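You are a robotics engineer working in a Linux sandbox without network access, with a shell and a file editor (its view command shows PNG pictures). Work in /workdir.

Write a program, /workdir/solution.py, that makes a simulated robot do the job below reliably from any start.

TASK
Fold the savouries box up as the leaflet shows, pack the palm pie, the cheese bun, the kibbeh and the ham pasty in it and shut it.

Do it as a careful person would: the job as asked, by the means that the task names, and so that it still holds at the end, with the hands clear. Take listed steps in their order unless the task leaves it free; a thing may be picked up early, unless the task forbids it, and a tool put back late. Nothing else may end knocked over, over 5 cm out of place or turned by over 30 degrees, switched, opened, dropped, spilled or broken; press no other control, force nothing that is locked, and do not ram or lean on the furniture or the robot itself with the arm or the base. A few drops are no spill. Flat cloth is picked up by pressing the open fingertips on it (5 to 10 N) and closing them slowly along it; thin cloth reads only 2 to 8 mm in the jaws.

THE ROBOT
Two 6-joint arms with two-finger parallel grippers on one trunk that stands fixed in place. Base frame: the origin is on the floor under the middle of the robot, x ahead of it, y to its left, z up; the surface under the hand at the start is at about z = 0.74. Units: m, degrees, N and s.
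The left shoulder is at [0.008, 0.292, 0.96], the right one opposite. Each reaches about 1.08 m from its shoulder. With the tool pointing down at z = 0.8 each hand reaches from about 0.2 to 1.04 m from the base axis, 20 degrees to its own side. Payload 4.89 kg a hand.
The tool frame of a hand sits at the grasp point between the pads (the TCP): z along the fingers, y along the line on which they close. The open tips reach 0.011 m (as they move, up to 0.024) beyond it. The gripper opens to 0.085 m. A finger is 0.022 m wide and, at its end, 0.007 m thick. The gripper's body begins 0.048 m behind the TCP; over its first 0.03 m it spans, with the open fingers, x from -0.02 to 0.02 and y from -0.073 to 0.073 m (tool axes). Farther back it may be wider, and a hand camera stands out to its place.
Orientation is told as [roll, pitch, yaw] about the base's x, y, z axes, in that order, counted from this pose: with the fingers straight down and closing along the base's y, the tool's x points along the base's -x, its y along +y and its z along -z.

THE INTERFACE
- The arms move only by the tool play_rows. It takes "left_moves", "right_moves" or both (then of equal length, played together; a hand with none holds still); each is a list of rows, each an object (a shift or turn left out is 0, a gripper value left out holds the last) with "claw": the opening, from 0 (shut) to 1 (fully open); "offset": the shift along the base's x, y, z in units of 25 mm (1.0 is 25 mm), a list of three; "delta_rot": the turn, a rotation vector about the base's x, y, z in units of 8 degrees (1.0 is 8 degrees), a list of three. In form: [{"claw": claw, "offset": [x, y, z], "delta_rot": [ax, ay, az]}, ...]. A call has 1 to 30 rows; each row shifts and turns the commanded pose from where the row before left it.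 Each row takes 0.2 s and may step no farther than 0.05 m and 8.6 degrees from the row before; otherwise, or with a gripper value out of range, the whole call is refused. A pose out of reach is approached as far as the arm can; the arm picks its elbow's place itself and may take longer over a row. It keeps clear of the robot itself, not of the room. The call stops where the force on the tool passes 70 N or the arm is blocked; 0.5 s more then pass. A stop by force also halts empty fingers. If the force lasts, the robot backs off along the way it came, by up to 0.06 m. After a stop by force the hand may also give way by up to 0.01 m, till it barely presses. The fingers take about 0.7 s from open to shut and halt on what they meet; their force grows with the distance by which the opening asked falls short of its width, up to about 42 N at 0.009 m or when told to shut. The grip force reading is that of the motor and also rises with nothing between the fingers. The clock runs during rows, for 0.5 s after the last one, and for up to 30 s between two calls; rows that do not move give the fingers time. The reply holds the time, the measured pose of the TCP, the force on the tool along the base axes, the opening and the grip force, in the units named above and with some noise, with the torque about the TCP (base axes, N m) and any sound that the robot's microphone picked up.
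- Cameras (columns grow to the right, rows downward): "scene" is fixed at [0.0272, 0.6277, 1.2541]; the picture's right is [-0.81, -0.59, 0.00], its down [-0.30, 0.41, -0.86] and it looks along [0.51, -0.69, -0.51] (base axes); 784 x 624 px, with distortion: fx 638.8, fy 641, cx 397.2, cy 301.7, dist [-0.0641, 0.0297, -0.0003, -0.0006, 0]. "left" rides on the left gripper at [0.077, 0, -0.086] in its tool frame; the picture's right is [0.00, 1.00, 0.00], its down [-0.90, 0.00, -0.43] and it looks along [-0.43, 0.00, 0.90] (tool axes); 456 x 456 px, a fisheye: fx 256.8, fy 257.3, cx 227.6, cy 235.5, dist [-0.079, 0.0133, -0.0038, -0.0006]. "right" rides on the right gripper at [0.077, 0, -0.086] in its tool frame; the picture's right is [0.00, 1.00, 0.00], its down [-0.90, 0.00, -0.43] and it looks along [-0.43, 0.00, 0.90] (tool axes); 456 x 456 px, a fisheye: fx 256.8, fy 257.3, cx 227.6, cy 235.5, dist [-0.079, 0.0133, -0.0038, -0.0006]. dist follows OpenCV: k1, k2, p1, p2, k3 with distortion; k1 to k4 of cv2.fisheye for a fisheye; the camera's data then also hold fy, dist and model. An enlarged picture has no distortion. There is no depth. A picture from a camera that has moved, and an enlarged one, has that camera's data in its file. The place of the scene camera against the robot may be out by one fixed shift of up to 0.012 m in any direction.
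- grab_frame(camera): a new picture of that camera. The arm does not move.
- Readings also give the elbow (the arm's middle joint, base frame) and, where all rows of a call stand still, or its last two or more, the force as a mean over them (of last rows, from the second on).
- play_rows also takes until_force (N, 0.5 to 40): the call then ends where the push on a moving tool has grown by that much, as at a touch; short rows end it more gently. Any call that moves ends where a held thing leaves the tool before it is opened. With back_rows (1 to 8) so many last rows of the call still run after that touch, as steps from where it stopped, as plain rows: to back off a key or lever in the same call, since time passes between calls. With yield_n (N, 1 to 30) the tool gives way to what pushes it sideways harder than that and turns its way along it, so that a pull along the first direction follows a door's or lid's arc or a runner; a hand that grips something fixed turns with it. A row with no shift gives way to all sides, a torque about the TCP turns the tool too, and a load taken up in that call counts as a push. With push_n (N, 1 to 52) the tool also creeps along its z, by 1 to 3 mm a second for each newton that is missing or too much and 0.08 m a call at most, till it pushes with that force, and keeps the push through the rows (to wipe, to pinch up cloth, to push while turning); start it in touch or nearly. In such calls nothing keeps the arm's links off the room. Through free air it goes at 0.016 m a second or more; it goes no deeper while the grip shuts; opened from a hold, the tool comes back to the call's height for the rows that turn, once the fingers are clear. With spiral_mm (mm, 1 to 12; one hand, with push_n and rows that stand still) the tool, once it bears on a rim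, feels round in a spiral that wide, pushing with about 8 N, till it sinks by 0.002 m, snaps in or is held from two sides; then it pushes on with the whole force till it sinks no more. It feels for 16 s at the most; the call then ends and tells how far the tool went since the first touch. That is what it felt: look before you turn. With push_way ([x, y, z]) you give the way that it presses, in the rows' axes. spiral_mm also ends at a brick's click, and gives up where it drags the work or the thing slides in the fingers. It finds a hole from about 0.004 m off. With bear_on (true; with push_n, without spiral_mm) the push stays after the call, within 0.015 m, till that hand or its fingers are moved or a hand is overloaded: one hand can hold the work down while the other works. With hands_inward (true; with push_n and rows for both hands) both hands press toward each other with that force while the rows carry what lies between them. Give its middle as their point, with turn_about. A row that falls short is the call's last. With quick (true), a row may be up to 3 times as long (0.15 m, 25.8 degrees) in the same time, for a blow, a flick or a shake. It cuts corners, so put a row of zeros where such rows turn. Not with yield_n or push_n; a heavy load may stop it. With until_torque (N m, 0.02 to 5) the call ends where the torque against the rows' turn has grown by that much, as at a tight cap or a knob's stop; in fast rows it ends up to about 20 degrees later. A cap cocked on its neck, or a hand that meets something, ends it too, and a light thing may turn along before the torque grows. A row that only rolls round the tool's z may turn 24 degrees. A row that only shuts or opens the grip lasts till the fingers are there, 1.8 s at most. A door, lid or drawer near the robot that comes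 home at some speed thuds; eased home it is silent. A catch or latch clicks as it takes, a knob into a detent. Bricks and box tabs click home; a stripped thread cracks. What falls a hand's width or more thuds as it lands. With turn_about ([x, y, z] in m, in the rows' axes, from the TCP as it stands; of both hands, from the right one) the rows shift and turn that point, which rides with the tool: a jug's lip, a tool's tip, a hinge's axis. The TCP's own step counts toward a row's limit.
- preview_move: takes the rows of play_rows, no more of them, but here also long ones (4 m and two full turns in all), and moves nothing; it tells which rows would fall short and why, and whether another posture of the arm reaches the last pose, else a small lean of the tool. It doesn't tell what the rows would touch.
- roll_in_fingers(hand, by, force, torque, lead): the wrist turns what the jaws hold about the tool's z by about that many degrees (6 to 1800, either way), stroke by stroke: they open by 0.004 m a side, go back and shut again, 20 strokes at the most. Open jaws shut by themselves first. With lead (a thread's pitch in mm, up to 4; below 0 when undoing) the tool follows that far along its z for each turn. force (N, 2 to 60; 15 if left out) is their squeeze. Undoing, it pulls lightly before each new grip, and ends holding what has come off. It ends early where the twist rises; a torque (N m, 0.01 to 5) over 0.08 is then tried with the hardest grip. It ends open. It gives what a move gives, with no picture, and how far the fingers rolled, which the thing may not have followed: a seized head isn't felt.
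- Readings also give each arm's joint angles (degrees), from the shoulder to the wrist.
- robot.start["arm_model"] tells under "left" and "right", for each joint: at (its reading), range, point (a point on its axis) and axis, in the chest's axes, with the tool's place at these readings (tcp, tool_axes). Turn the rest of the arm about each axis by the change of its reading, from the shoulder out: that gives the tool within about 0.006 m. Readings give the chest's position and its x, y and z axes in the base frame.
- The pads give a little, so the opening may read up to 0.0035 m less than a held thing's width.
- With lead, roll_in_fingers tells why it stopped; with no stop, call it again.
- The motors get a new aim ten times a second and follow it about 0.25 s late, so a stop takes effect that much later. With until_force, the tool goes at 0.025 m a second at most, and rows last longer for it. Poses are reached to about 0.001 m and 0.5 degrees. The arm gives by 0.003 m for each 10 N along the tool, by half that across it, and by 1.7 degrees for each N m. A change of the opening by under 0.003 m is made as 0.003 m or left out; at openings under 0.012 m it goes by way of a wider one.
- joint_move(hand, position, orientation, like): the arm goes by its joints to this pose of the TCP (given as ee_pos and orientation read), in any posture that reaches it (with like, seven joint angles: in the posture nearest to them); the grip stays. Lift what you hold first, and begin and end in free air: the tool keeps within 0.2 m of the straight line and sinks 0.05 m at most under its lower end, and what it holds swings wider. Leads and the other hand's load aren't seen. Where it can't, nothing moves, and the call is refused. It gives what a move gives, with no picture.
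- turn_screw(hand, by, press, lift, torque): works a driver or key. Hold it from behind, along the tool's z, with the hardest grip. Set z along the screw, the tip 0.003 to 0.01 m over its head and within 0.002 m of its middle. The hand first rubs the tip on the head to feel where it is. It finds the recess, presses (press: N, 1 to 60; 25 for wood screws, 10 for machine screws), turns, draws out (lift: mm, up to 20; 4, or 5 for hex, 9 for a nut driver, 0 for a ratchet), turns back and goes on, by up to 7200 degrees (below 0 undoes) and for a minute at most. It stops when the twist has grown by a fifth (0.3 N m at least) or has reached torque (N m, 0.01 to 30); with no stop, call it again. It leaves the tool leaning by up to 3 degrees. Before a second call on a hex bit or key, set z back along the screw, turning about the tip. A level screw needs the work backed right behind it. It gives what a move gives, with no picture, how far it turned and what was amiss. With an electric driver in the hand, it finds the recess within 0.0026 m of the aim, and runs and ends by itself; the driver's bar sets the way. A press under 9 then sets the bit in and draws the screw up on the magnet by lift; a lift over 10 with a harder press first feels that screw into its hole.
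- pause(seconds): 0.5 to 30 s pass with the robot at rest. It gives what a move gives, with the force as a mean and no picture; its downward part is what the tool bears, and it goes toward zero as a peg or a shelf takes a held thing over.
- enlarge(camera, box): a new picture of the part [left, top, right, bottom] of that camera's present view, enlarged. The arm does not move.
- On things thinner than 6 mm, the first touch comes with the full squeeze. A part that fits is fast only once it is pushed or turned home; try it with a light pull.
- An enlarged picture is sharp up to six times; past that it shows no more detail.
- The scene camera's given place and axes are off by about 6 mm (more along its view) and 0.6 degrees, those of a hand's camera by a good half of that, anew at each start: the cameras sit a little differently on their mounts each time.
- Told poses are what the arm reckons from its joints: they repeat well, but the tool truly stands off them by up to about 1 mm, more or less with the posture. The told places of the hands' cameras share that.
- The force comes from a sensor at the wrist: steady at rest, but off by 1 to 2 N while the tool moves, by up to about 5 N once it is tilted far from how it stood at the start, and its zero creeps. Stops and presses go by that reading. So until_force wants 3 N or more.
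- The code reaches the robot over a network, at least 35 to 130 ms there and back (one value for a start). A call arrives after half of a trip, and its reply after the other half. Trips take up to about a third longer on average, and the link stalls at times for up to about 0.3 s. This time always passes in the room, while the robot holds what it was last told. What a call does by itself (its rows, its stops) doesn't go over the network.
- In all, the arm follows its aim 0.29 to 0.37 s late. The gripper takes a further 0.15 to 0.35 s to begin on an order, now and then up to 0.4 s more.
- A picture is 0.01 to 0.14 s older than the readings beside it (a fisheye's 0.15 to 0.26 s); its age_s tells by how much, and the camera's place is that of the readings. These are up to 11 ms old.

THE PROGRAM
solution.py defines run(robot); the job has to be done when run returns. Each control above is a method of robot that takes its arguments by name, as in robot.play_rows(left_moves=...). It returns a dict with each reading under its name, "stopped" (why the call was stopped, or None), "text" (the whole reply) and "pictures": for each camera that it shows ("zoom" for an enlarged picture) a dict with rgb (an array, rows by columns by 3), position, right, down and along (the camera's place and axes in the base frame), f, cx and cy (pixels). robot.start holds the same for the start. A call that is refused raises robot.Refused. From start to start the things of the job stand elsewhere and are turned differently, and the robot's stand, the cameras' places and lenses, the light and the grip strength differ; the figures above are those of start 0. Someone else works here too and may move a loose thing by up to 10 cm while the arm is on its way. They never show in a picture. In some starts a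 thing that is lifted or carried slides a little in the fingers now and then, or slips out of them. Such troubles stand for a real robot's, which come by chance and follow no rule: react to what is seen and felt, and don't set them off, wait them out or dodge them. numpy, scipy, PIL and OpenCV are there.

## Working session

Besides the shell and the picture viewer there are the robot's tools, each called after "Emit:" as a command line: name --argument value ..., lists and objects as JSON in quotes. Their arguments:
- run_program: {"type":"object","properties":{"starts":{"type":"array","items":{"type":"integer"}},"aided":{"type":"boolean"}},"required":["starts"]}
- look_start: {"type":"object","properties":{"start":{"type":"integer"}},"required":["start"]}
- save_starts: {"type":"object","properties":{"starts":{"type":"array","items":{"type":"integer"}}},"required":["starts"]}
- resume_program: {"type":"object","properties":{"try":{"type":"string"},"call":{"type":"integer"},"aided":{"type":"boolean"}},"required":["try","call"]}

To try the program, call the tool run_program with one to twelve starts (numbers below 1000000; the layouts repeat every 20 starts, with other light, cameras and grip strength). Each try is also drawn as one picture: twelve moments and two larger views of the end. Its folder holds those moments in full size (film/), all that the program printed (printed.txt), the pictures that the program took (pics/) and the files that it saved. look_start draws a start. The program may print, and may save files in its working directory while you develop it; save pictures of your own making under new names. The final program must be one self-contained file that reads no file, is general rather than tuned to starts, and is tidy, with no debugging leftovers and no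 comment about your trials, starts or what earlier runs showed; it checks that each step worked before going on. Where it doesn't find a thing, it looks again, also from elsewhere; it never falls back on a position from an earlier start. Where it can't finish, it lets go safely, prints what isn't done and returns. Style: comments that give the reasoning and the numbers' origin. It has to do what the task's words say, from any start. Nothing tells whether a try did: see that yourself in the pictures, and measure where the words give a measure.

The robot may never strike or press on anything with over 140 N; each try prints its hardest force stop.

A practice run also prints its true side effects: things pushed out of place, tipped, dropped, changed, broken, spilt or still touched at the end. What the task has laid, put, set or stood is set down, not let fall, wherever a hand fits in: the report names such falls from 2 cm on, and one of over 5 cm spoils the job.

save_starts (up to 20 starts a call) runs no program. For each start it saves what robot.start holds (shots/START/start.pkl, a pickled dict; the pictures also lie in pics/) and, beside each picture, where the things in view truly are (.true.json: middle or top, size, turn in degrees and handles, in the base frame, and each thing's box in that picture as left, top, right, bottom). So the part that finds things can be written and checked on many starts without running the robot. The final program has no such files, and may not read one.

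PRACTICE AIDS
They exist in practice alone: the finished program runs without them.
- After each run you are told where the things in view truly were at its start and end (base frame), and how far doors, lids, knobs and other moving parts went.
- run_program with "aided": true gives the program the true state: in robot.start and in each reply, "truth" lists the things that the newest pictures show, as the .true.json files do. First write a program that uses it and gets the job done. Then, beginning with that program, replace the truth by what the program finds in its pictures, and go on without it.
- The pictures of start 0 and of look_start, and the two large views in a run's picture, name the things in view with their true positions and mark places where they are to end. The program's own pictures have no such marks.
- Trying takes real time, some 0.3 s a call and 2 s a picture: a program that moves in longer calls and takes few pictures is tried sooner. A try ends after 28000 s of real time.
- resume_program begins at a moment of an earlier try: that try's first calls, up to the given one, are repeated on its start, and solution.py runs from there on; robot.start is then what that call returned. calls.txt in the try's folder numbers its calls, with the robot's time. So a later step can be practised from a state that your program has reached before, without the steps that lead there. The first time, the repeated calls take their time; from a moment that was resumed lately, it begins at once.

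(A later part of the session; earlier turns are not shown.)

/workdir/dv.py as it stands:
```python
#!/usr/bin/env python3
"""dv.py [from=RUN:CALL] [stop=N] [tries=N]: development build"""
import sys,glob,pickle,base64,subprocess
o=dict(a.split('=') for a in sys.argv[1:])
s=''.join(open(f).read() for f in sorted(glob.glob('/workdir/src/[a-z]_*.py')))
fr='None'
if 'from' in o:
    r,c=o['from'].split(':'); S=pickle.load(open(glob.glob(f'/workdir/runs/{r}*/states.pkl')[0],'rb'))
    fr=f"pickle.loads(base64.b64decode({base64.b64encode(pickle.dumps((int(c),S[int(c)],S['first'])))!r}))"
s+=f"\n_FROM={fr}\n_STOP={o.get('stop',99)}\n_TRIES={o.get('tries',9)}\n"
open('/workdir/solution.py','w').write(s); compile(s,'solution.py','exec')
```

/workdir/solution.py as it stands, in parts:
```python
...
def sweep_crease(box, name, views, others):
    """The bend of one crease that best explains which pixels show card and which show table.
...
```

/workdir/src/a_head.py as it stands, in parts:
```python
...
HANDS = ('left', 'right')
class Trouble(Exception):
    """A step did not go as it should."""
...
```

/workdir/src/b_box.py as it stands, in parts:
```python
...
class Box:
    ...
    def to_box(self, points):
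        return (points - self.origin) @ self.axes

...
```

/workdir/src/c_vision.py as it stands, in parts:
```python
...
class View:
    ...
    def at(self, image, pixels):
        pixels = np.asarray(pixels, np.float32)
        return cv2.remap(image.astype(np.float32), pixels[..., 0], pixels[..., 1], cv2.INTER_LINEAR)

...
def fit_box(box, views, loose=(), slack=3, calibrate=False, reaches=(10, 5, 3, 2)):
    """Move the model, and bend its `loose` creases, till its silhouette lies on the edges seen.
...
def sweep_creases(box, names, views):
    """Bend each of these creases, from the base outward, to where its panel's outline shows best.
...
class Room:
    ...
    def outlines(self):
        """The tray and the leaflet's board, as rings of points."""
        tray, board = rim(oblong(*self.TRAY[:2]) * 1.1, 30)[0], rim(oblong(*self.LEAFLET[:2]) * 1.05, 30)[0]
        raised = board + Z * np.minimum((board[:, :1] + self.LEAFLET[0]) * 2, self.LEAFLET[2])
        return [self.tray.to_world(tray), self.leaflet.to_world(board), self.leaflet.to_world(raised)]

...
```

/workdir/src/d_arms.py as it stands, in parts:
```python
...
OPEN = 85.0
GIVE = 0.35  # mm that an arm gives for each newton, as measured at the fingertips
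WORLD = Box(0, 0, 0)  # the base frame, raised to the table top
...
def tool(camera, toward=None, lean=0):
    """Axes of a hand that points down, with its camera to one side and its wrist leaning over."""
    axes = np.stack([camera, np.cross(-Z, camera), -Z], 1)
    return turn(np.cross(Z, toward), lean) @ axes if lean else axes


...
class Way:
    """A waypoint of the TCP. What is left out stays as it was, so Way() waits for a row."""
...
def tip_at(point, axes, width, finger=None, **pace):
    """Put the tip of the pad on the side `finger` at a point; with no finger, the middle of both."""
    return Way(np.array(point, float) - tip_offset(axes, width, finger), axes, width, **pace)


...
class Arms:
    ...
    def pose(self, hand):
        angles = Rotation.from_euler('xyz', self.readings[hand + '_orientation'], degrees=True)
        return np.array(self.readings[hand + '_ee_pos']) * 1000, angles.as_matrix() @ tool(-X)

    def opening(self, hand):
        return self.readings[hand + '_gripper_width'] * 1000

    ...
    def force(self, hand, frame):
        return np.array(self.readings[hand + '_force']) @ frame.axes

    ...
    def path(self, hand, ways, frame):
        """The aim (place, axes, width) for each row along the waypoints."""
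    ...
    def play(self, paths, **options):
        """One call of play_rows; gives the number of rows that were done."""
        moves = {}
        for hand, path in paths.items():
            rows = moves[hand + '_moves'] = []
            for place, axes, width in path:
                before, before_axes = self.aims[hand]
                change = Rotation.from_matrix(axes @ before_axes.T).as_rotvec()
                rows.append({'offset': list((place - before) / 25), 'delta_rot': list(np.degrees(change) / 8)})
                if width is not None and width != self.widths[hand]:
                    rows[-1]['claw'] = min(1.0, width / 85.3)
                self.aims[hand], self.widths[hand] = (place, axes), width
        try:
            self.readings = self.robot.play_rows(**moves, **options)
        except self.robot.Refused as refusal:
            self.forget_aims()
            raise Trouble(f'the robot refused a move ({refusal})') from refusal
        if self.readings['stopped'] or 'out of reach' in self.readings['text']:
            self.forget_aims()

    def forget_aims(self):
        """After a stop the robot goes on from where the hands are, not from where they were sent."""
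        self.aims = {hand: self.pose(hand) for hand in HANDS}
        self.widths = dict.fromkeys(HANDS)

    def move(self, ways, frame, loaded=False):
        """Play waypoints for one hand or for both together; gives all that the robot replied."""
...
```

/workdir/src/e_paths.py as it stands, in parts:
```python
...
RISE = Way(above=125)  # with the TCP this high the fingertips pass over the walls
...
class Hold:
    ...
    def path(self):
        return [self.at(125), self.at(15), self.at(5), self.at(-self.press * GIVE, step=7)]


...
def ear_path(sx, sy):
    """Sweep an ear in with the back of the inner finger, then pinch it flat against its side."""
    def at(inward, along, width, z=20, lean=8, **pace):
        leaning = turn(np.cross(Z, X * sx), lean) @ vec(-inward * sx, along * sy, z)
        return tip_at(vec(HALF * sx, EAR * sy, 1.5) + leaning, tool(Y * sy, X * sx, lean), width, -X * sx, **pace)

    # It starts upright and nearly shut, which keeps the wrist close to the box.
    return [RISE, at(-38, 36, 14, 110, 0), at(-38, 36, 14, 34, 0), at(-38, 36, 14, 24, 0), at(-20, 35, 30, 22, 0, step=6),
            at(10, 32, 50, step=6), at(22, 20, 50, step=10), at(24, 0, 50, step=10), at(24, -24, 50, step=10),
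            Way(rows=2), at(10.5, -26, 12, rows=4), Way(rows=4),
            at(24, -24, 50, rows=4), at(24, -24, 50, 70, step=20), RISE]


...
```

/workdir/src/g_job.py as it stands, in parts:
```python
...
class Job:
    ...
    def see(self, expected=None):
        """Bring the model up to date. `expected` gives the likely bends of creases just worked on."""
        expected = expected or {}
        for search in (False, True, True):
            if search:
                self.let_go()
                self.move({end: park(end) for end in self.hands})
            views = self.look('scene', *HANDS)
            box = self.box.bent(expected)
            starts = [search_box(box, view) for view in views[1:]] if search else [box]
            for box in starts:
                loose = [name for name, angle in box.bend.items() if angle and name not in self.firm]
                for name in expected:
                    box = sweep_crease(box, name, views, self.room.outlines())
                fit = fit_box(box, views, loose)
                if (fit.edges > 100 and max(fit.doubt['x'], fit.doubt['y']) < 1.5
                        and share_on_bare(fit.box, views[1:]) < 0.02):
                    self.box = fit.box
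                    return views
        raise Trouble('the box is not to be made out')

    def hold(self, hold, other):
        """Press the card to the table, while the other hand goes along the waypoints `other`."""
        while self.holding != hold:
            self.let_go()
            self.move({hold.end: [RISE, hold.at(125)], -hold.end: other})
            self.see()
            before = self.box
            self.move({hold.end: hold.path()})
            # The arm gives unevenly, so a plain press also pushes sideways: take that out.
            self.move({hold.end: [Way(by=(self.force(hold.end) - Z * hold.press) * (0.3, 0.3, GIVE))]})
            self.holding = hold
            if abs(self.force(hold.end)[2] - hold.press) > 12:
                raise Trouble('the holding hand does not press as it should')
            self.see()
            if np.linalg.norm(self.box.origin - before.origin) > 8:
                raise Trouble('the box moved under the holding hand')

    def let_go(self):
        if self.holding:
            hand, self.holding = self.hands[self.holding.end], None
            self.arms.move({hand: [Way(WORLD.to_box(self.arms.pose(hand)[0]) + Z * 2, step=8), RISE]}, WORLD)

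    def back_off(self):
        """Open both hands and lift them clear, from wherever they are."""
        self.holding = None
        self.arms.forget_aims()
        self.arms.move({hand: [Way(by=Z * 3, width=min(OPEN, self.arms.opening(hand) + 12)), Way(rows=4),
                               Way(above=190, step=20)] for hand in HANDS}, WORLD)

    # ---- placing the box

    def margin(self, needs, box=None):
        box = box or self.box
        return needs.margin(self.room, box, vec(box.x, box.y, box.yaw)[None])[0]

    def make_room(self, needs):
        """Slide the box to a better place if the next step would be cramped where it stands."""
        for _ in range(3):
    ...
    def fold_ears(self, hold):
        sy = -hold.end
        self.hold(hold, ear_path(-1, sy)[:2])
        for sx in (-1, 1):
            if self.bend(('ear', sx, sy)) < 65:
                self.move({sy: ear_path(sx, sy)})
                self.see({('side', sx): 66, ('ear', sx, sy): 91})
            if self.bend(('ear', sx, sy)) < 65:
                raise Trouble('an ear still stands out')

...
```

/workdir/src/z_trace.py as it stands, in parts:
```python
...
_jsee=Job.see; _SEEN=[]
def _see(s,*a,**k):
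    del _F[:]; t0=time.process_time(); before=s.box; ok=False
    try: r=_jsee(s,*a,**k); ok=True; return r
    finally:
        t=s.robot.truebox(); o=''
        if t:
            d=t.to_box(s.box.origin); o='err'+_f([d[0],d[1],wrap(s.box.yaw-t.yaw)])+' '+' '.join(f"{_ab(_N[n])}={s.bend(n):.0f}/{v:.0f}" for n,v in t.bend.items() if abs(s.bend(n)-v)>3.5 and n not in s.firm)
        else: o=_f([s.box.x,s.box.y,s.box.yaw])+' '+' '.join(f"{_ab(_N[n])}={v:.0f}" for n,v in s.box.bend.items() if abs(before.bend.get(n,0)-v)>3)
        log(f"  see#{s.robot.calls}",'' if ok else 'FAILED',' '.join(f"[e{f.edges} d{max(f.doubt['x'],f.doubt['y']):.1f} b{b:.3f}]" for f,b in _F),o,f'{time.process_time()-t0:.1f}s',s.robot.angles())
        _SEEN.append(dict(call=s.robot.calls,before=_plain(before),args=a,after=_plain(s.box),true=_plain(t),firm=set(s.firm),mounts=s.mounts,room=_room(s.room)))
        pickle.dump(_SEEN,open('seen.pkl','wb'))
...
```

```bash
cd /workdir && python3 - <<'EOF'
def sub(p,*pairs):
    s=open(p).read()
    for a,b in zip(pairs[::2],pairs[1::2]):
        assert s.count(a)==1,(p,a,s.count(a)); s=s.replace(a,b)
    open(p,'w').write(s)
open('my/ed.py','w').write('''def sub(p,*pairs):
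    p='/workdir/src/'+__import__('glob').glob(p+'_*.py',root_dir='/workdir/src')[0]; s=open(p).read()
    for a,b in zip(pairs[::2],pairs[1::2]):
        assert s.count(a)==1,(p,a,s.count(a)); s=s.replace(a,b)
    open(p,'w').write(s)
def span(p,a,b,new):
    p='/workdir/src/'+__import__('glob').glob(p+'_*.py',root_dir='/workdir/src')[0]; s=open(p).read()
    i=s.index(a); j=s.index(b,i) if b else len(s); open(p,'w').write(s[:i]+new+s[j:])
''')
exec(open('my/ed.py').read())
sub('g','''                for name in expected:
                    box = sweep_crease(box, name, views, self.room.outlines())
                fit = fit_box(box, views, loose)
''','''                rough = replace(fit_box(box, views, loose, slack=10).box, bend=box.bend)
                fit = fit_box(sweep_creases(rough, expected, views), views, loose)
''')
span('g','    def hold(self','    def let_go','''    def hold(self, hold, other):
        """Press the card to the table, while the other hand goes along the waypoints `other`."""
        if self.holding == hold:
            return
        self.let_go()
        self.move({hold.end: [RISE, hold.at(125)], -hold.end: other})
        self.see()
        self.move({hold.end: hold.path()})
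        self.holding = hold
        # The arm's give differs with its posture and the way it is pushed, so the press is trimmed.
        for _ in range(2):
            self.move({hold.end: [Way(by=(self.force(hold.end) - Z * hold.press) * (0.3, 0.3, GIVE))]})
        if abs(self.force(hold.end)[2] - hold.press) > 12:
            raise Trouble('the holding hand does not press as it should')
        before = self.box
        self.see()
        if np.linalg.norm(self.box.origin - before.origin) > 8:
            raise Trouble('the box moved under the holding hand')

''')
span('g','    def back_off','    # ---- placing','''    def back_off(self):
        """Open both hands and lift them clear, from wherever they are."""
        self.holding = None
        self.arms.move({hand: [Way(WORLD.to_box(self.arms.pose(hand)[0]) + Z * 3, step=8,
                                   width=min(OPEN, self.arms.opening(hand) + 12)),
                               Way(rows=4), Way(above=190, step=20), Way(rows=2)] for hand in HANDS}, WORLD)
        self.arms.forget_aims()  # at rest in free air, the hands are where they were sent

''')
sub('g',"self.move({sy: ear_path(sx, sy)})","self.move({sy: ear_path(sx, sy) + [tip_at((0, 100 * sy, 130), tool(Y * sy), 50)]})")
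sub('d','''        moves = {}
''','''        moves, kept = {}, (dict(self.aims), dict(self.widths))
''','''            self.forget_aims()
            raise Trouble(f'the robot''','''            self.aims, self.widths = kept
            raise Trouble(f'the robot''','"""One call of play_rows; gives the number of rows that were done."""','"""One call of play_rows."""')
sub('e','self.at(-self.press * GIVE, step=7)','self.at(-5, step=7)',
'''    # It starts upright and nearly shut, which keeps the wrist close to the box.
    return [RISE, at(-38, 36, 14, 110, 0), at(-38, 36, 14, 34, 0), at(-38, 36, 14, 24, 0), at(-20, 35, 30, 22, 0, step=6),
            at(10, 32, 50, step=6), at(22, 20, 50, step=10),''','''    # It starts upright and nearly shut, which keeps the wrist close to the box. The fingers lag
    # behind the arm, so they get time wherever the opening changes.
    return [RISE, at(-38, 36, 14, 110, 0), Way(rows=2), at(-38, 36, 14, 34, 0), at(-38, 36, 14, 24, 0),
            at(10, 32, 14, step=8), at(10, 32, 50, rows=4), Way(rows=4), at(22, 20, 50, step=10),''')
sub('z',"def _see(s,*a,**k):","def _see(s,*a,**k):")
EOF
sed -i '/def outlines/,/^$/d' src/c_vision.py; grep -n "def on_table" -B6 src/c_vision.py; ./dv.py tries=2
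```

```text
271-        score, *pose = match_shape(evidence, [oblong(*self.LEAFLET[:2])], range(-90, 90, 2))
272-        if score > 0.45:
273-            self.leaflet = Box(*pose)
274-            if self.leaflet.to_box(box.origin)[0] > 0:
275-                self.leaflet.yaw += 180
276-
277:    def on_table(self, points):
```

Emit:
run_program --starts '[13,0,7,18]' --aided true

```text
start 13: the program ran to its end; ended at 252 s after 141 calls; force stops 0; side effects: none; picture: runs/045_start13/film.png
truly, at the start (base frame, m): savouries box middle [0.572, 0.192, 0.741], turned -9.0 degrees; palm pie middle [0.542, -0.215, 0.758], turned -3.0 degrees; savouries box inside top [0.572, 0.193, 0.743], turned -9.0 degrees; cheese bun middle [0.625, -0.219, 0.758], turned -3.0 degrees; kibbeh middle [0.546, -0.131, 0.758], turned 77.0 degrees; ham pasty middle [0.629, -0.135, 0.755], turned 97.0 degrees; savouries box front wall middle [0.555, 0.085, 0.741], turned to -0.0 degrees (shut 90.0, open 0.0); savouries box wall top middle [0.55, 0.055, 0.741], turned to -0.0 degrees (shut 90.0, open 0.0); savouries box left side middle [0.465, 0.209, 0.741], turned to -0.0 degrees (shut 90.0, open 0.0); savouries box left front ear middle [0.448, 0.102, 0.741], turned to -0.0 degrees (shut 90.0, open 0.0); savouries box inner wall middle [0.546, 0.026, 0.741], turned to -0.0 degrees (shut 90.0, open 0.0); savouries box right side middle [0.679, 0.174, 0.741], turned to -0.0 degrees (shut 90.0, open 0.0); savouries box right front ear middle [0.662, 0.068, 0.741], turned to -0.0 degrees (shut 90.0, open 0.0); savouries box back wall middle [0.589, 0.298, 0.741], turned to -0.0 degrees (shut 90.0, open 0.0); savouries box left back ear middle [0.482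, 0.315, 0.741], turned to 0.0 degrees (shut 90.0, open 0.0); small baking tray middle [0.586, -0.175, 0.744], turned -3.0 degrees
truly, at the end (base frame, m): savouries box middle [0.533, 0.242, 0.742], turned -1.0 degrees; palm pie middle [0.542, -0.215, 0.758], turned -3.0 degrees; savouries box inside top [0.533, 0.244, 0.743], turned -1.0 degrees; cheese bun middle [0.625, -0.219, 0.758], turned -3.0 degrees; kibbeh middle [0.546, -0.131, 0.758], turned 77.0 degrees; ham pasty middle [0.629, -0.135, 0.755], turned 97.0 degrees; savouries box inner wall middle [0.532, 0.153, 0.816], turned to 2.5 degrees (shut 90.0, open 0.0); savouries box wall top middle [0.532, 0.137, 0.791], turned to 57.6 degrees (shut 90.0, open 0.0); savouries box front wall middle [0.532, 0.148, 0.765], turned to 62.1 degrees (shut 90.0, open 0.0); savouries box left front ear middle [0.47, 0.164, 0.776], turned to 89.1 degrees (shut 90.0, open 0.0); savouries box right front ear middle [0.596, 0.163, 0.777], turned to 89.9 degrees (shut 90.0, open 0.0); savouries box lid middle [0.535, 0.453, 0.742], turned to -0.0 degrees (shut 90.0, open 0.0); savouries box lid flap middle [0.536, 0.551, 0.741], turned to 0.0 degrees (shut 90.0, open 0.0); savouries box left lid wing middle [0.438, 0.457, 0.742], turned to 0.1 degrees (shut 90.0, open 0.0); savouries box right lid wing middle [0.633, 0.456, 0.742], turned to 0.0 degrees (shut 90.0, open 0.0); savouries box left side middle [0.443, 0.243, 0.767], turned to 70.6 degrees (shut 90.0, open 0.0)
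truly, parts that move: savouries box front wall turns from 90 (shut) to 0 (open) degrees: -0 at the start, -0 to 117.8 on the way, 62.1 at the end; savouries box wall top turns from 90 (shut) to 0 (open) degrees: -0 at the start, -0 to 101.8 on the way, 57.6 at the end; savouries box left side turns from 90 (shut) to 0 (open) degrees: -0 at the start, -0 to 109.5 on the way, 70.6 at the end; savouries box left front ear turns from 90 (shut) to 0 (open) degrees: -0 at the start, -1.8 to 156.8 on the way, 89.1 at the end; savouries box inner wall turns from 90 (shut) to 0 (open) degrees: -0 at the start, -0 to 38.6 on the way, 2.5 at the end; savouries box right side turns from 90 (shut) to 0 (open) degrees: -0 at the start, -0 to 110.3 on the way, 69.1 at the end; savouries box right front ear turns from 90 (shut) to 0 (open) degrees: -0 at the start, -0.4 to 156.8 on the way, 89.9 at the end; savouries box back wall turns from 90 (shut) to 0 (open) degrees: -0 at the start, -4.4 to -0 on the way, 0 at the end
lock the front wall: the inner wall did not roll down
lock the front wall: the box moved under the holding hand

start 0: the program ran to its end; ended at 320 s after 185 calls; force stops 0; side effects: none; picture: runs/045_start0/film.png
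truly, at the start (base frame, m): savouries box middle [0.471, -0.036, 0.741], turned 25.0 degrees; palm pie middle [0.383, -0.283, 0.758], turned -98.0 degrees; savouries box inside top [0.47, -0.034, 0.743], turned 25.0 degrees; cheese bun middle [0.372, -0.365, 0.758], turned -98.0 degrees; kibbeh middle [0.466, -0.294, 0.758], turned -18.0 degrees; ham pasty middle [0.455, -0.376, 0.755], turned 2.0 degrees; savouries box leaflet middle [0.808, -0.028, 0.873], turned -94.0 degrees; savouries box right side middle [0.569, 0.01, 0.741], turned to -0.0 degrees (shut 90.0, open 0.0); savouries box right front ear middle [0.614, -0.087, 0.741], turned to -0.0 degrees (shut 90.0, open 0.0); savouries box right back ear middle [0.523, 0.108, 0.741], turned to 0.0 degrees (shut 90.0, open 0.0); savouries box front wall middle [0.517, -0.134, 0.741], turned to -0.0 degrees (shut 90.0, open 0.0); savouries box back wall middle [0.425, 0.062, 0.741], turned to -0.0 degrees (shut 90.0, open 0.0); savouries box wall top middle [0.53, -0.161, 0.741], turned to -0.0 degrees (shut 90.0, open 0.0); savouries box right lid wing middle [0.468, 0.2, 0.741], turned to 0.0 degrees (shut 90.0, open 0.0); savouries box inner wall middle [0.542, -0.187, 0.741], turned to -0.0 degrees (shut 90.0, open 0.0); savouries box lid middle [0.381, 0.156, 0.741], turned to 0.0 degrees (shut 90.0, open 0.0)
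truly, at the end (base frame, m): savouries box middle [0.445, 0.064, 0.742], turned -15.0 degrees; palm pie middle [0.383, -0.283, 0.758], turned -98.0 degrees; savouries box inside top [0.445, 0.066, 0.743], turned -15.0 degrees; cheese bun middle [0.372, -0.365, 0.758], turned -98.0 degrees; kibbeh middle [0.466, -0.294, 0.758], turned -18.0 degrees; ham pasty middle [0.455, -0.376, 0.755], turned 2.0 degrees; savouries box inner wall middle [0.422, -0.02, 0.802], turned to 66.7 degrees (shut 90.0, open 0.0); savouries box wall top middle [0.416, -0.044, 0.789], turned to 36.3 degrees (shut 90.0, open 0.0); savouries box front wall middle [0.419, -0.029, 0.763], turned to 55.2 degrees (shut 90.0, open 0.0); savouries box right front ear middle [0.483, -0.029, 0.775], turned to 86.0 degrees (shut 90.0, open 0.0); savouries box left front ear middle [0.365, 0.003, 0.776], turned to 86.5 degrees (shut 90.0, open 0.0); savouries box lid flap middle [0.525, 0.363, 0.742], turned to 0.0 degrees (shut 90.0, open 0.0); savouries box lid middle [0.5, 0.268, 0.742], turned to -0.1 degrees (shut 90.0, open 0.0); savouries box right lid wing middle [0.595, 0.246, 0.742], turned to 0.0 degrees (shut 90.0, open 0.0); savouries box left lid wing middle [0.407, 0.297, 0.742], turned to 0.0 degrees (shut 90.0, open 0.0); savouries box right side middle [0.531, 0.041, 0.767], turned to 73.0 degrees (shut 90.0, open 0.0)
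truly, parts that move: savouries box right side turns from 90 (shut) to 0 (open) degrees: -0 at the start, -0 to 108.2 on the way, 73 at the end; savouries box right front ear turns from 90 (shut) to 0 (open) degrees: -0 at the start, -0.6 to 128.1 on the way, 86 at the end; savouries box right back ear turns from 90 (shut) to 0 (open) degrees: 0 at the start, -0.6 to 136.1 on the way, 76.3 at the end; savouries box front wall turns from 90 (shut) to 0 (open) degrees: -0 at the start, -0 to 101.4 on the way, 55.2 at the end; savouries box back wall turns from 90 (shut) to 0 (open) degrees: -0 at the start, -0.4 to 0.1 on the way, 0.1 at the end; savouries box wall top turns from 90 (shut) to 0 (open) degrees: -0 at the start, -0 to 70.2 on the way, 36.3 at the end; savouries box right lid wing turns from 90 (shut) to 0 (open) degrees: 0 at the start, 0 to 0 on the way, 0 at the end; savouries box inner wall turns from 90 (shut) to 0 (open) degrees: -0 at the start, -0 to 122.4 on the way, 66.7 at the end
turn in two ears: an ear still stands out
lock the front wall: the tabs of the inner wall did not catch
lock the front wall: the box moved under the holding hand

start 7: the program ran to its end; ended at 180 s after 109 calls; force stops 0; side effects: none; picture: runs/045_start7/film.png
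truly, at the start (base frame, m): savouries box middle [0.481, 0.281, 0.741], turned -48.0 degrees; palm pie middle [0.556, -0.104, 0.758], turned 170.0 degrees; savouries box inside top [0.482, 0.282, 0.743], turned -48.0 degrees; cheese bun middle [0.473, -0.089, 0.758], turned 170.0 degrees; kibbeh middle [0.541, -0.187, 0.758], turned -110.0 degrees; ham pasty middle [0.459, -0.172, 0.755], turned -90.0 degrees; savouries box right back ear middle [0.633, 0.273, 0.741], turned to 0.0 degrees (shut 90.0, open 0.0); savouries box right side middle [0.553, 0.201, 0.741], turned to -0.0 degrees (shut 90.0, open 0.0); savouries box leaflet middle [0.881, 0.151, 0.873], turned -99.0 degrees; savouries box right lid wing middle [0.705, 0.352, 0.741], turned to 0.0 degrees (shut 90.0, open 0.0); savouries box back wall middle [0.561, 0.353, 0.741], turned to -0.0 degrees (shut 90.0, open 0.0); savouries box lid middle [0.638, 0.422, 0.741], turned to 0.0 degrees (shut 90.0, open 0.0); savouries box right front ear middle [0.473, 0.129, 0.741], turned to -0.0 degrees (shut 90.0, open 0.0); small baking tray middle [0.507, -0.138, 0.744], turned 170.0 degrees; savouries box front wall middle [0.4, 0.209, 0.741], turned to -0.0 degrees (shut 90.0, open 0.0); savouries box left back ear middle [0.488, 0.433, 0.741], turned to 0.0 degrees (shut 90.0, open 0.0)
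truly, at the end (base frame, m): savouries box middle [0.477, 0.286, 0.742], turned -52.0 degrees; palm pie middle [0.556, -0.104, 0.758], turned 170.0 degrees; savouries box inside top [0.479, 0.287, 0.743], turned -52.0 degrees; cheese bun middle [0.473, -0.089, 0.758], turned 170.0 degrees; kibbeh middle [0.541, -0.187, 0.758], turned -110.0 degrees; ham pasty middle [0.459, -0.172, 0.755], turned -90.0 degrees; savouries box left front ear middle [0.375, 0.29, 0.778], turned to 90.4 degrees (shut 90.0, open 0.0); savouries box wall top middle [0.368, 0.201, 0.742], turned to -0.0 degrees (shut 90.0, open 0.0); savouries box inner wall middle [0.345, 0.183, 0.742], turned to -0.0 degrees (shut 90.0, open 0.0); savouries box front wall middle [0.392, 0.219, 0.742], turned to 0.4 degrees (shut 90.0, open 0.0); savouries box right front ear middle [0.45, 0.146, 0.766], turned to 4.4 degrees (shut 90.0, open 0.0); savouries box lid flap middle [0.722, 0.476, 0.741], turned to 0.0 degrees (shut 90.0, open 0.0); savouries box lid middle [0.644, 0.416, 0.742], turned to -0.0 degrees (shut 90.0, open 0.0); savouries box left lid wing middle [0.587, 0.494, 0.742], turned to 0.0 degrees (shut 90.0, open 0.0); savouries box right lid wing middle [0.707, 0.341, 0.742], turned to 0.0 degrees (shut 90.0, open 0.0); savouries box left side middle [0.42, 0.359, 0.765], turned to 64.1 degrees (shut 90.0, open 0.0)
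truly, parts that move: savouries box right back ear turns from 90 (shut) to 0 (open) degrees: 0 at the start, -0.6 to 134.2 on the way, 82.3 at the end; savouries box right side turns from 90 (shut) to 0 (open) degrees: -0 at the start, -0 to 108.5 on the way, 59.7 at the end; savouries box right lid wing turns from 90 (shut) to 0 (open) degrees: 0 at the start, 0 to 0 on the way, 0 at the end; savouries box back wall turns from 90 (shut) to 0 (open) degrees: -0 at the start, -0 to 0.4 on the way, 0 at the end; savouries box lid turns from 90 (shut) to 0 (open) degrees: 0 at the start, -0.4 to 0 on the way, -0 at the end; savouries box right front ear turns from 90 (shut) to 0 (open) degrees: -0 at the start, -0.7 to 4.4 on the way, 4.4 at the end; savouries box front wall turns from 90 (shut) to 0 (open) degrees: -0 at the start, -0 to 1 on the way, 0.4 at the end; savouries box left back ear turns from 90 (shut) to 0 (open) degrees: 0 at the start, -2.9 to 113.8 on the way, 78.9 at the end
turn in two ears: an ear still stands out
turn in two ears: an ear still stands out

start 18: the program ran to its end; ended at 196 s after 134 calls; force stops 1, the hardest at 70 N; side effects: none; picture: runs/045_start18/film.png
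truly, at the start (base frame, m): savouries box middle [0.595, 0.204, 0.741], turned 62.0 degrees; palm pie middle [0.806, -0.083, 0.758], turned -175.0 degrees; savouries box inside top [0.593, 0.205, 0.743], turned 62.0 degrees; cheese bun middle [0.723, -0.09, 0.758], turned -175.0 degrees; kibbeh middle [0.813, -0.166, 0.758], turned -95.0 degrees; ham pasty middle [0.73, -0.174, 0.755], turned -75.0 degrees; savouries box back wall middle [0.5, 0.255, 0.741], turned to -0.0 degrees (shut 90.0, open 0.0); savouries box right side middle [0.646, 0.299, 0.741], turned to -0.0 degrees (shut 90.0, open 0.0); savouries box right back ear middle [0.552, 0.35, 0.741], turned to 0.0 degrees (shut 90.0, open 0.0); savouries box left side middle [0.543, 0.109, 0.741], turned to -0.0 degrees (shut 90.0, open 0.0); savouries box front wall middle [0.69, 0.152, 0.741], turned to -0.0 degrees (shut 90.0, open 0.0); savouries box left back ear middle [0.449, 0.16, 0.741], turned to 0.0 degrees (shut 90.0, open 0.0); savouries box right front ear middle [0.741, 0.248, 0.741], turned to -0.0 degrees (shut 90.0, open 0.0); savouries box wall top middle [0.716, 0.138, 0.741], turned to 0.0 degrees (shut 90.0, open 0.0); savouries box lid middle [0.409, 0.304, 0.741], turned to -0.0 degrees (shut 90.0, open 0.0); savouries box left front ear middle [0.638, 0.058, 0.741], turned to -0.0 degrees (shut 90.0, open 0.0)
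truly, at the end (base frame, m): savouries box middle [0.525, 0.169, 0.742], turned -4.0 degrees; palm pie middle [0.806, -0.083, 0.758], turned -175.0 degrees; savouries box inside top [0.525, 0.17, 0.743], turned -4.0 degrees; cheese bun middle [0.723, -0.09, 0.758], turned -175.0 degrees; kibbeh middle [0.813, -0.166, 0.758], turned -95.0 degrees; ham pasty middle [0.73, -0.174, 0.755], turned -75.0 degrees; savouries box left front ear middle [0.453, 0.094, 0.778], turned to 88.3 degrees (shut 90.0, open 0.0); savouries box wall top middle [0.516, 0.031, 0.742], turned to 0.8 degrees (shut 90.0, open 0.0); savouries box right front ear middle [0.608, 0.055, 0.767], turned to 1.1 degrees (shut 90.0, open 0.0); savouries box inner wall middle [0.514, 0.001, 0.742], turned to -0.0 degrees (shut 90.0, open 0.0); savouries box front wall middle [0.518, 0.061, 0.742], turned to 0.0 degrees (shut 90.0, open 0.0); savouries box lid middle [0.539, 0.379, 0.742], turned to -0.2 degrees (shut 90.0, open 0.0); savouries box lid flap middle [0.545, 0.478, 0.742], turned to 0.0 degrees (shut 90.0, open 0.0); savouries box right lid wing middle [0.636, 0.376, 0.742], turned to 0.0 degrees (shut 90.0, open 0.0); savouries box left lid wing middle [0.442, 0.389, 0.742], turned to 0.0 degrees (shut 90.0, open 0.0); savouries box right side middle [0.616, 0.163, 0.767], turned to 69.9 degrees (shut 90.0, open 0.0)
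truly, parts that move: savouries box back wall turns from 90 (shut) to 0 (open) degrees: -0 at the start, -0 to 0.3 on the way, 0.1 at the end; savouries box right side turns from 90 (shut) to 0 (open) degrees: -0 at the start, -0 to 110.7 on the way, 69.9 at the end; savouries box right back ear turns from 90 (shut) to 0 (open) degrees: 0 at the start, -0.6 to 102.9 on the way, 76.1 at the end; savouries box left side turns from 90 (shut) to 0 (open) degrees: -0 at the start, -0 to 107 on the way, 63.2 at the end; savouries box front wall turns from 90 (shut) to 0 (open) degrees: -0 at the start, -0 to 0.7 on the way, 0 at the end; savouries box left back ear turns from 90 (shut) to 0 (open) degrees: 0 at the start, -0.7 to 119.2 on the way, 77 at the end; savouries box right front ear turns from 90 (shut) to 0 (open) degrees: -0 at the start, -1.3 to 1.1 on the way, 1.1 at the end; savouries box wall top turns from 90 (shut) to 0 (open) degrees: 0 at the start, 0 to 1 on the way, 0.8 at the end
turn in two ears: a move fell short (stopped in row 30 (right hand): the force on the tool passed its limit at 70 N (the readings are from after the stop); the commanded pose is now the measured one)
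turn in two ears: the box moved under the holding hand
turn in two ears: an ear still stands out
```

```bash
cd /workdir; for k in 13 0 7 18; do echo "--- $k"; W=150 ./lg 045 $k 'DONE 1' | grep -v "hold:\|let_go\|see#.*[0-9])  0"; done
```

```text
--- 13
== DONE 1 fold up a side at call 42, 61s
#44 74s fold_ears:1201 L(0 100 130)w50 R(4 -50 6)F(1 -16 41)w0 |box(2.8 -12.8 3.7) LBE=84 LS=64 
#50 88s fold_ears:1201 L(-1 100 130)w50 R(-3 -34 6)F(-1 -12 41)w0 |box(-2.8 3.1 1.3) RBE=91 RS=62 
== DONE 2 turn in two ears at call 54, 89s
  plan (570 180 -4) -> (520 195 0) margin 34 0.7s
#56 96s slide_to:1147<make_room L(0 259 179)w85 R(-81 -10 121)w70  
#61 103s slide_to:1149<make_room R(-80 -10 24)F(-0 -1 4)w3g15.5 LS=90 
#62 110s slide_to:1155<make_room L(0 260 179)w85 R(-81 -10 124)w70 |box(4.6 0.3 0.3) LS=70 
  see#78  [e291 d0.2 b0.000] [e291 d0.2 b0.000] err(0.4 -0.2 -0.0) LBE=84/79 0.3s 
#80 133s fold_ears:1201 L(-1 40 8)F(-2 0 42)w0 R(1 -100 130)w50 LBE=77 LFE=88 LS=64 
  see#84  [e282 d0.2 b0.000] [e282 d0.2 b0.000] err(0.1 -0.3 -0.2) LBE=84/77 0.3s 
#86 147s fold_ears:1201 L(-1 40 8)F(-1 1 42)w0 R(1 -100 129)w50 RFE=90 
  see#90  [e266 d0.2 b0.000] [e266 d0.2 b0.000] err(-0.0 -0.3 -0.0) LBE=84/77 0.4s 
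== DONE 3 turn in two ears at call 90, 148s
#91 154s press_edge:1164<lift L(-0 40 8)F(-1 5 41)w0 R(1 -167 3)F(-4 -16 7)w49g9.2  
#92 158s lift:1174<lock_front L(-0 40 8)F(-1 6 41)w0 R(1 -150 42)F(-1 -10 7)w48g5.1 IW=34 WT=15 
#95 175s lock_front:1211 L(-0 41 8)F(-1 -0 41)w0 R(0 -106 133)w47 FW=64 IW=19 LS=54 RS=53 WT=29 HANDS 12@56/71
  see#99  [e322 d0.3 b0.000] [e314 d0.3 b0.000] err(0.5 -0.7 -0.0) LS=64/54 LBE=84/77 0.4s 
#102 192s lock_front:1219 L(-1 41 8)F(1 2 40)w0 R(1 -149 131)F(-1 -1 3)w38 LS=59 
#104 195s lock_front:1221 L(-0 77 109)w85  
  see#108  [e370 d0.4 b0.000] [e375 d0.4 b0.000] err(0.8 -1.0 0.2) LBE=84/77 0.4s 
#109 202s lock_front:1223 L(-0 78 36)w50  
#112 217s lock_front:1224 R(2 -76 33)F(-1 -4 12)w28g27.6 |box(-0.7 28.7 0.2) FW=55 IW=6 LFE=120 LS=72 RFE=121 RS=71 WT=102 
>>> lock the front wall: the inner wall did not roll down
#113 221s back_off:1115 L(-1 78 171)w62 R(2 -74 167)w40 |box(-1.0 46.1 0.4) FW=62 IW=2 LFE=89 RFE=90 WT=58 
#114 224s  L(1 260 179)w85 R(1 -140 179)w85 |box(-0.8 46.0 0.4)  
#119 227s see:1074 L(1 260 179)w85 R(1 -140 179)w85 |box(-0.8 46.0 0.4)  
  see#123  [e98 d2.5 b0.052] [e116 d2.7 b0.042] [e375 d0.4 b0.000] [e375 d0.4 b0.000] err(0.1 -1.0 0.1) WT=-4/58 IW=66/2 1.4s 
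  see#128  [e258 d0.4 b0.000] [e257 d0.3 b0.000] err(0.2 -1.5 0.1) WT=-3/58 IW=67/2 0.3s 
  see#135  [e225 d0.3 b0.000] [e224 d0.3 b0.000] err(0.3 -1.4 0.0) WT=-3/58 IW=67/2 0.3s 
>>> lock the front wall: the box moved under the holding hand
#136 247s back_off:1115 L(-9 40 168)w12 R(-6 -180 171)w59  
#137 251s  L(-1 260 180)w85 R(-1 -140 179)w85  
  see#141  [e410 d0.4 b0.000] [e405 d0.4 b0.000] err(0.7 -0.8 0.3) WT=10/58 IW=58/2 RBE=86/90 0.6s 
GIVE UP
--- 0
== DONE 1 fold up a side at call 42, 59s
#44 72s fold_ears:1201 L(0 100 131)w50 R(-0 -45 6)F(-1 1 40)w0 LBE=88 LS=62 
#50 85s fold_ears:1201 L(0 100 130)w50 R(-1 -45 6)F(-0 0 39)w0 RBE=89 RS=62 
== DONE 2 turn in two ears at call 54, 86s
#69 110s fold_ears:1201 L(3 41 8)F(0 4 40)w0 R(0 -100 130)w50 |box(2.7 -0.8 2.7) LFE=91 RS=54 
  see#73  [e318 d0.2 b0.001] [e295 d0.2 b0.000] err(-0.0 1.5 -0.1) RS=57/54 0.3s 
#75 124s fold_ears:1201 L(-1 41 8)F(-9 5 41)w0 R(1 -101 129)w50 |box(-5.3 -0.3 -3.2) LBE=90 RBE=93 RFE=2 RS=64 
>>> turn in two ears: an ear still stands out
#80 131s back_off:1115 L(2 40 169)w12 R(13 -102 170)w62 |box(2.3 -1.8 0.1) LBE=88 LS=56 RBE=89 RS=60 
#81 133s  L(-0 260 179)w85 R(-0 -140 178)w84 |box(2.2 -2.1 0.2)  
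#99 157s fold_ears:1201 L(-0 40 8)F(-3 2 43)w0 R(-0 -101 130)w50 |box(-0.9 -1.6 -1.1) RBE=95 RFE=89 RS=70 
  see#103  [e325 d0.2 b0.001] [e323 d0.2 b0.001] err(-0.2 1.7 -0.1) RBE=90/95 0.3s 
== DONE 3 turn in two ears at call 103, 158s
  plan (470 -36 22) -> (460 60 -10) margin 32 1.3s
#105 164s slide_to:1147<make_room L(-1 260 180)w85 R(-82 -11 119)w70  
#110 171s slide_to:1149<make_room R(-81 -11 25)F(2 1 8)w3g36.3 LS=89 
#112 180s slide_to:1155<make_room L(1 260 179)w85 R(-81 -11 124)w70 |box(4.0 -2.1 0.5) LS=71 
  see#128  [e454 d0.2 b0.001] [e457 d0.2 b0.001] err(-0.7 1.4 -0.3) LBE=88/84 RBE=89/85 0.3s 
#129 195s press_edge:1164<lift L(3 43 14)F(0 3 42)w0 R(1 -169 2)F(2 -18 4)w49g9.3  
#130 200s lift:1174<lock_front L(3 43 14)F(0 3 42)w0 R(0 -152 41)F(0 -9 6)w48g5.7 IW=33 WT=15 
#133 216s lock_front:1211 L(3 45 14)F(0 3 42)w0 R(0 -107 133)w46 FW=55 IW=26 WT=8 HANDS 13@56/71
  see#137  [e471 d0.2 b0.001] [e472 d0.2 b0.001] err(-0.6 1.4 -0.3) WT=22/8 IW=14/26 RBE=89/85 0.5s 
#140 234s lock_front:1219 L(2 43 14)F(-5 -1 42)w0 R(2 -152 131)w38 |box(-9.4 6.0 -5.5) LBE=97 RBE=89 
#142 238s lock_front:1221 L(0 78 111)w85 |box(-8.7 5.7 -5.5)  
  see#146  [e636 d0.2 b0.000] [e628 d0.2 b0.000] err(-0.7 1.3 -0.2) WT=20/8 IW=13/26 0.4s 
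#147 258s lock_front:1223 L(2 78 41)F(0 -0 12)w52g1.5 LS=92 RS=92 
#150 273s lock_front:1224 L(1 78 41)F(0 -1 9)w52g1.4 R(1 -79 27)w9g32.3 FW=91 IW=122 WT=57 
#151 280s lock_front:1229 L(-55 -78 64)F(-5 2 32)w0  HANDS 7@24/29
#152 282s lock_front:1229 L(-55 -78 63)F(-5 3 30)w0 R(1 -79 27)w11g0.5 IW=107 LS=88 RS=88 WT=70 HANDS 8@0/6
#153 283s lock_front:1231 L(-55 -78 62)F(-7 4 44)w0  HANDS 7@0/3
#154 284s lock_front:1231 L(-55 -79 62)F(-8 5 54)w0  HANDS 8@2/3
#155 286s lock_front:1231 L(-55 -79 62)F(-7 4 61)w0  HANDS 7@0/2
#156 288s lock_front:1234 L(-50 70 105)w0 WT=66 HANDS 7@0/10
#157 294s lock_front:1235 L(0 259 179)w85 R(1 -141 179)w85 |box(1.2 -6.5 0.3) FW=55 IW=67 LFE=86 LS=73 RFE=86 WT=36 
  see#161  [e610 d0.3 b0.000] [e715 d0.2 b0.000] err(-1.5 1.0 -0.3) WT=33/36 RS=72/88 0.5s 
>>> lock the front wall: the tabs of the inner wall did not catch
#162 298s back_off:1115 L(0 264 183)w85 R(2 -136 182)w85 RS=74 
#163 299s  L(1 260 180)w85 R(0 -139 179)w85  
  see#167  [e710 d0.2 b0.000] [e711 d0.2 b0.000] err(-1.4 1.0 -0.3) WT=33/36 LFE=90/86 RFE=90/86 0.6s 
  see#172  [e585 d0.2 b0.000] [e585 d0.2 b0.000] err(-1.1 1.0 -0.4) WT=32/36 IW=70/67 RFE=90/86 0.3s 
  see#179  [e431 d0.2 b0.000] [e432 d0.2 b0.000] err(-0.8 1.3 -0.2) WT=32/36 IW=71/67 RFE=90/86 RBE=88/77 0.4s 
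>>> lock the front wall: the box moved under the holding hand
#180 316s back_off:1115 L(10 39 169)w12 R(8 -179 171)w59 LS=73 
#181 319s  L(0 260 179)w85 R(0 -140 179)w85  
  see#185  [e713 d0.3 b0.000] [e712 d0.2 b0.000] err(-1.5 1.3 -0.3) WT=20/36 IW=82/67 LFE=90/86 RFE=90/86 0.6s 
GIVE UP
--- 7
== DONE 1 fold up a side at call 42, 64s
#44 78s fold_ears:1201 L(0 101 130)w50 R(2 -44 6)F(1 -0 38)w0g11.8 LBE=88 LS=63 
#50 92s fold_ears:1201 L(1 101 130)w50 R(1 -44 6)F(1 -0 38)w0g12.5 RBE=89 RS=63 
== DONE 2 turn in two ears at call 54, 94s
  see#67  [e377 d0.2 b0.000] [e378 d0.2 b0.000] err(0.3 -0.2 0.2) LBE=88/82 RBE=89/83 0.3s RS=60
#69 120s fold_ears:1201 L(4 48 7)F(2 1 41)w0g11.8 R(1 -99 129)w50 |box(3.0 -1.6 2.1) LFE=90 LS=72 RBE=86 RS=57 
  see#73  [e412 d0.2 b0.000] [e416 d0.2 b0.000] err(-0.5 -0.3 0.2) LBE=88/81 0.3s 
#75 134s fold_ears:1201 L(-0 51 7)F(-4 1 42)w0g12.0 R(1 -100 129)w50 |box(-6.4 2.2 -3.1) LBE=84 RFE=4 
  see#79  [e376 d0.2 b0.000] [e411 d0.2 b0.000] err(-0.7 -0.6 0.3) LBE=89/84 RBE=89/85 0.3s 
>>> turn in two ears: an ear still stands out
#80 140s back_off:1115 L(5 50 168)w12 R(13 -100 170)w62 LS=64 RBE=84 RS=53 
#81 143s  L(-0 259 179)w85 R(0 -140 179)w85 |box(2.1 -0.1 -0.0)  
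  see#97  [e394 d0.2 b0.000] [e394 d0.2 b0.000] err(-0.8 -0.2 -0.0) LBE=84/79 0.3s 
#99 169s fold_ears:1201 L(-1 42 7)F(-7 3 39)w0g12.4 R(-0 -101 131)w50 |box(-3.5 2.9 -3.2) RS=64 
  see#103  [e361 d0.2 b0.000] [e398 d0.2 b0.000] err(-0.7 -0.5 -0.0) LBE=84/79 0.3s 
>>> turn in two ears: an ear still stands out
#104 175s back_off:1115 L(1 39 168)w10 R(10 -103 172)w62 RS=60 
#105 178s  L(0 261 179)w84 R(1 -141 180)w85  
GIVE UP
--- 18
== DONE 1 fold up a side at call 42, 58s
#44 71s fold_ears:1201 L(-1 99 129)w50 R(0 -44 6)F(-1 -1 36)w0g11.3 LBE=89 LS=62 
   ! 49 stopped in row 30 (right hand): the force on the tool passed its limit at 70 N 
#49 79s fold_ears:1201 L(87 77 22)w52 R(-2 -46 6)F(-3 3 7)w0g14.6 |box(-7.6 -1.1 2.3) RBE=4 RS=111 
>>> turn in two ears: a move fell short (stopped in row 30 (right hand): the force on the tool passed its limit at 70 N 
#50 83s back_off:1115 L(87 78 172)w64 R(-2 -45 166)w12 |box(-41.5 -6.7 7.8) RBE=6 RS=70 
#51 86s  L(-1 260 180)w85 R(-0 -140 179)w85 |box(-41.6 -6.8 7.8)  
  see#55  [e412 d0.3 b0.001] [e412 d0.3 b0.001] err(-0.2 1.2 -0.2) RBE=0/6 0.3s 
  see#60  [e389 d0.3 b0.000] [e391 d0.3 b0.000] err(-0.1 0.8 -0.3) RBE=0/6 0.3s 
  see#67  [e283 d0.3 b0.000] [e289 d0.4 b0.000] err(1.0 1.1 -0.2) RBE=0/6 0.3s 
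#69 110s fold_ears:1201 L(0 100 131)w50 R(-1 -45 6)F(0 2 37)w0g11.7 RBE=88 RS=62 
== DONE 2 turn in two ears at call 73, 111s
  plan (581 167 68) -> (530 180 0) margin 34 0.9s
#75 117s slide_to:1147<make_room L(-0 261 179)w85 R(-82 -10 120)w70  
#80 124s slide_to:1149<make_room R(-81 -10 24)F(1 0 5)w3g15.4 |box(1.9 -2.3 0.1) LS=89 
#82 134s slide_to:1155<make_room L(0 260 179)w85 R(-83 -11 123)w70 |box(2.8 -1.4 0.8) LS=70 
  see#98  [e363 d0.2 b0.000] [e356 d0.2 b0.000] err(-0.2 0.2 -0.2) LBE=89/82 RBE=88/80 0.3s LBE=82
>>> turn in two ears: the box moved under the holding hand
#99 149s back_off:1115 L(10 51 169)w12 R(-113 -117 165)w26 |box(1.9 -3.4 -0.5) LBE=79 LS=69 RBE=76 RS=53 
#100 150s  L(0 261 179)w85 R(0 -140 179)w84 |box(1.9 -3.6 -0.5)  
#118 172s fold_ears:1201 L(0 40 8)F(-0 -0 41)w0g10.9 R(-0 -100 130)w50 LBE=77 LFE=88 LS=63 
#124 186s fold_ears:1201 L(0 40 8)F(0 -0 41)w0g11.1 R(0 -98 130)w50 RS=70 
>>> turn in two ears: an ear still stands out
#129 193s back_off:1115 L(0 41 169)w12 R(-0 -98 171)w62  
#130 195s  L(-1 259 179)w85 R(0 -140 179)w85  
GIVE UP
```

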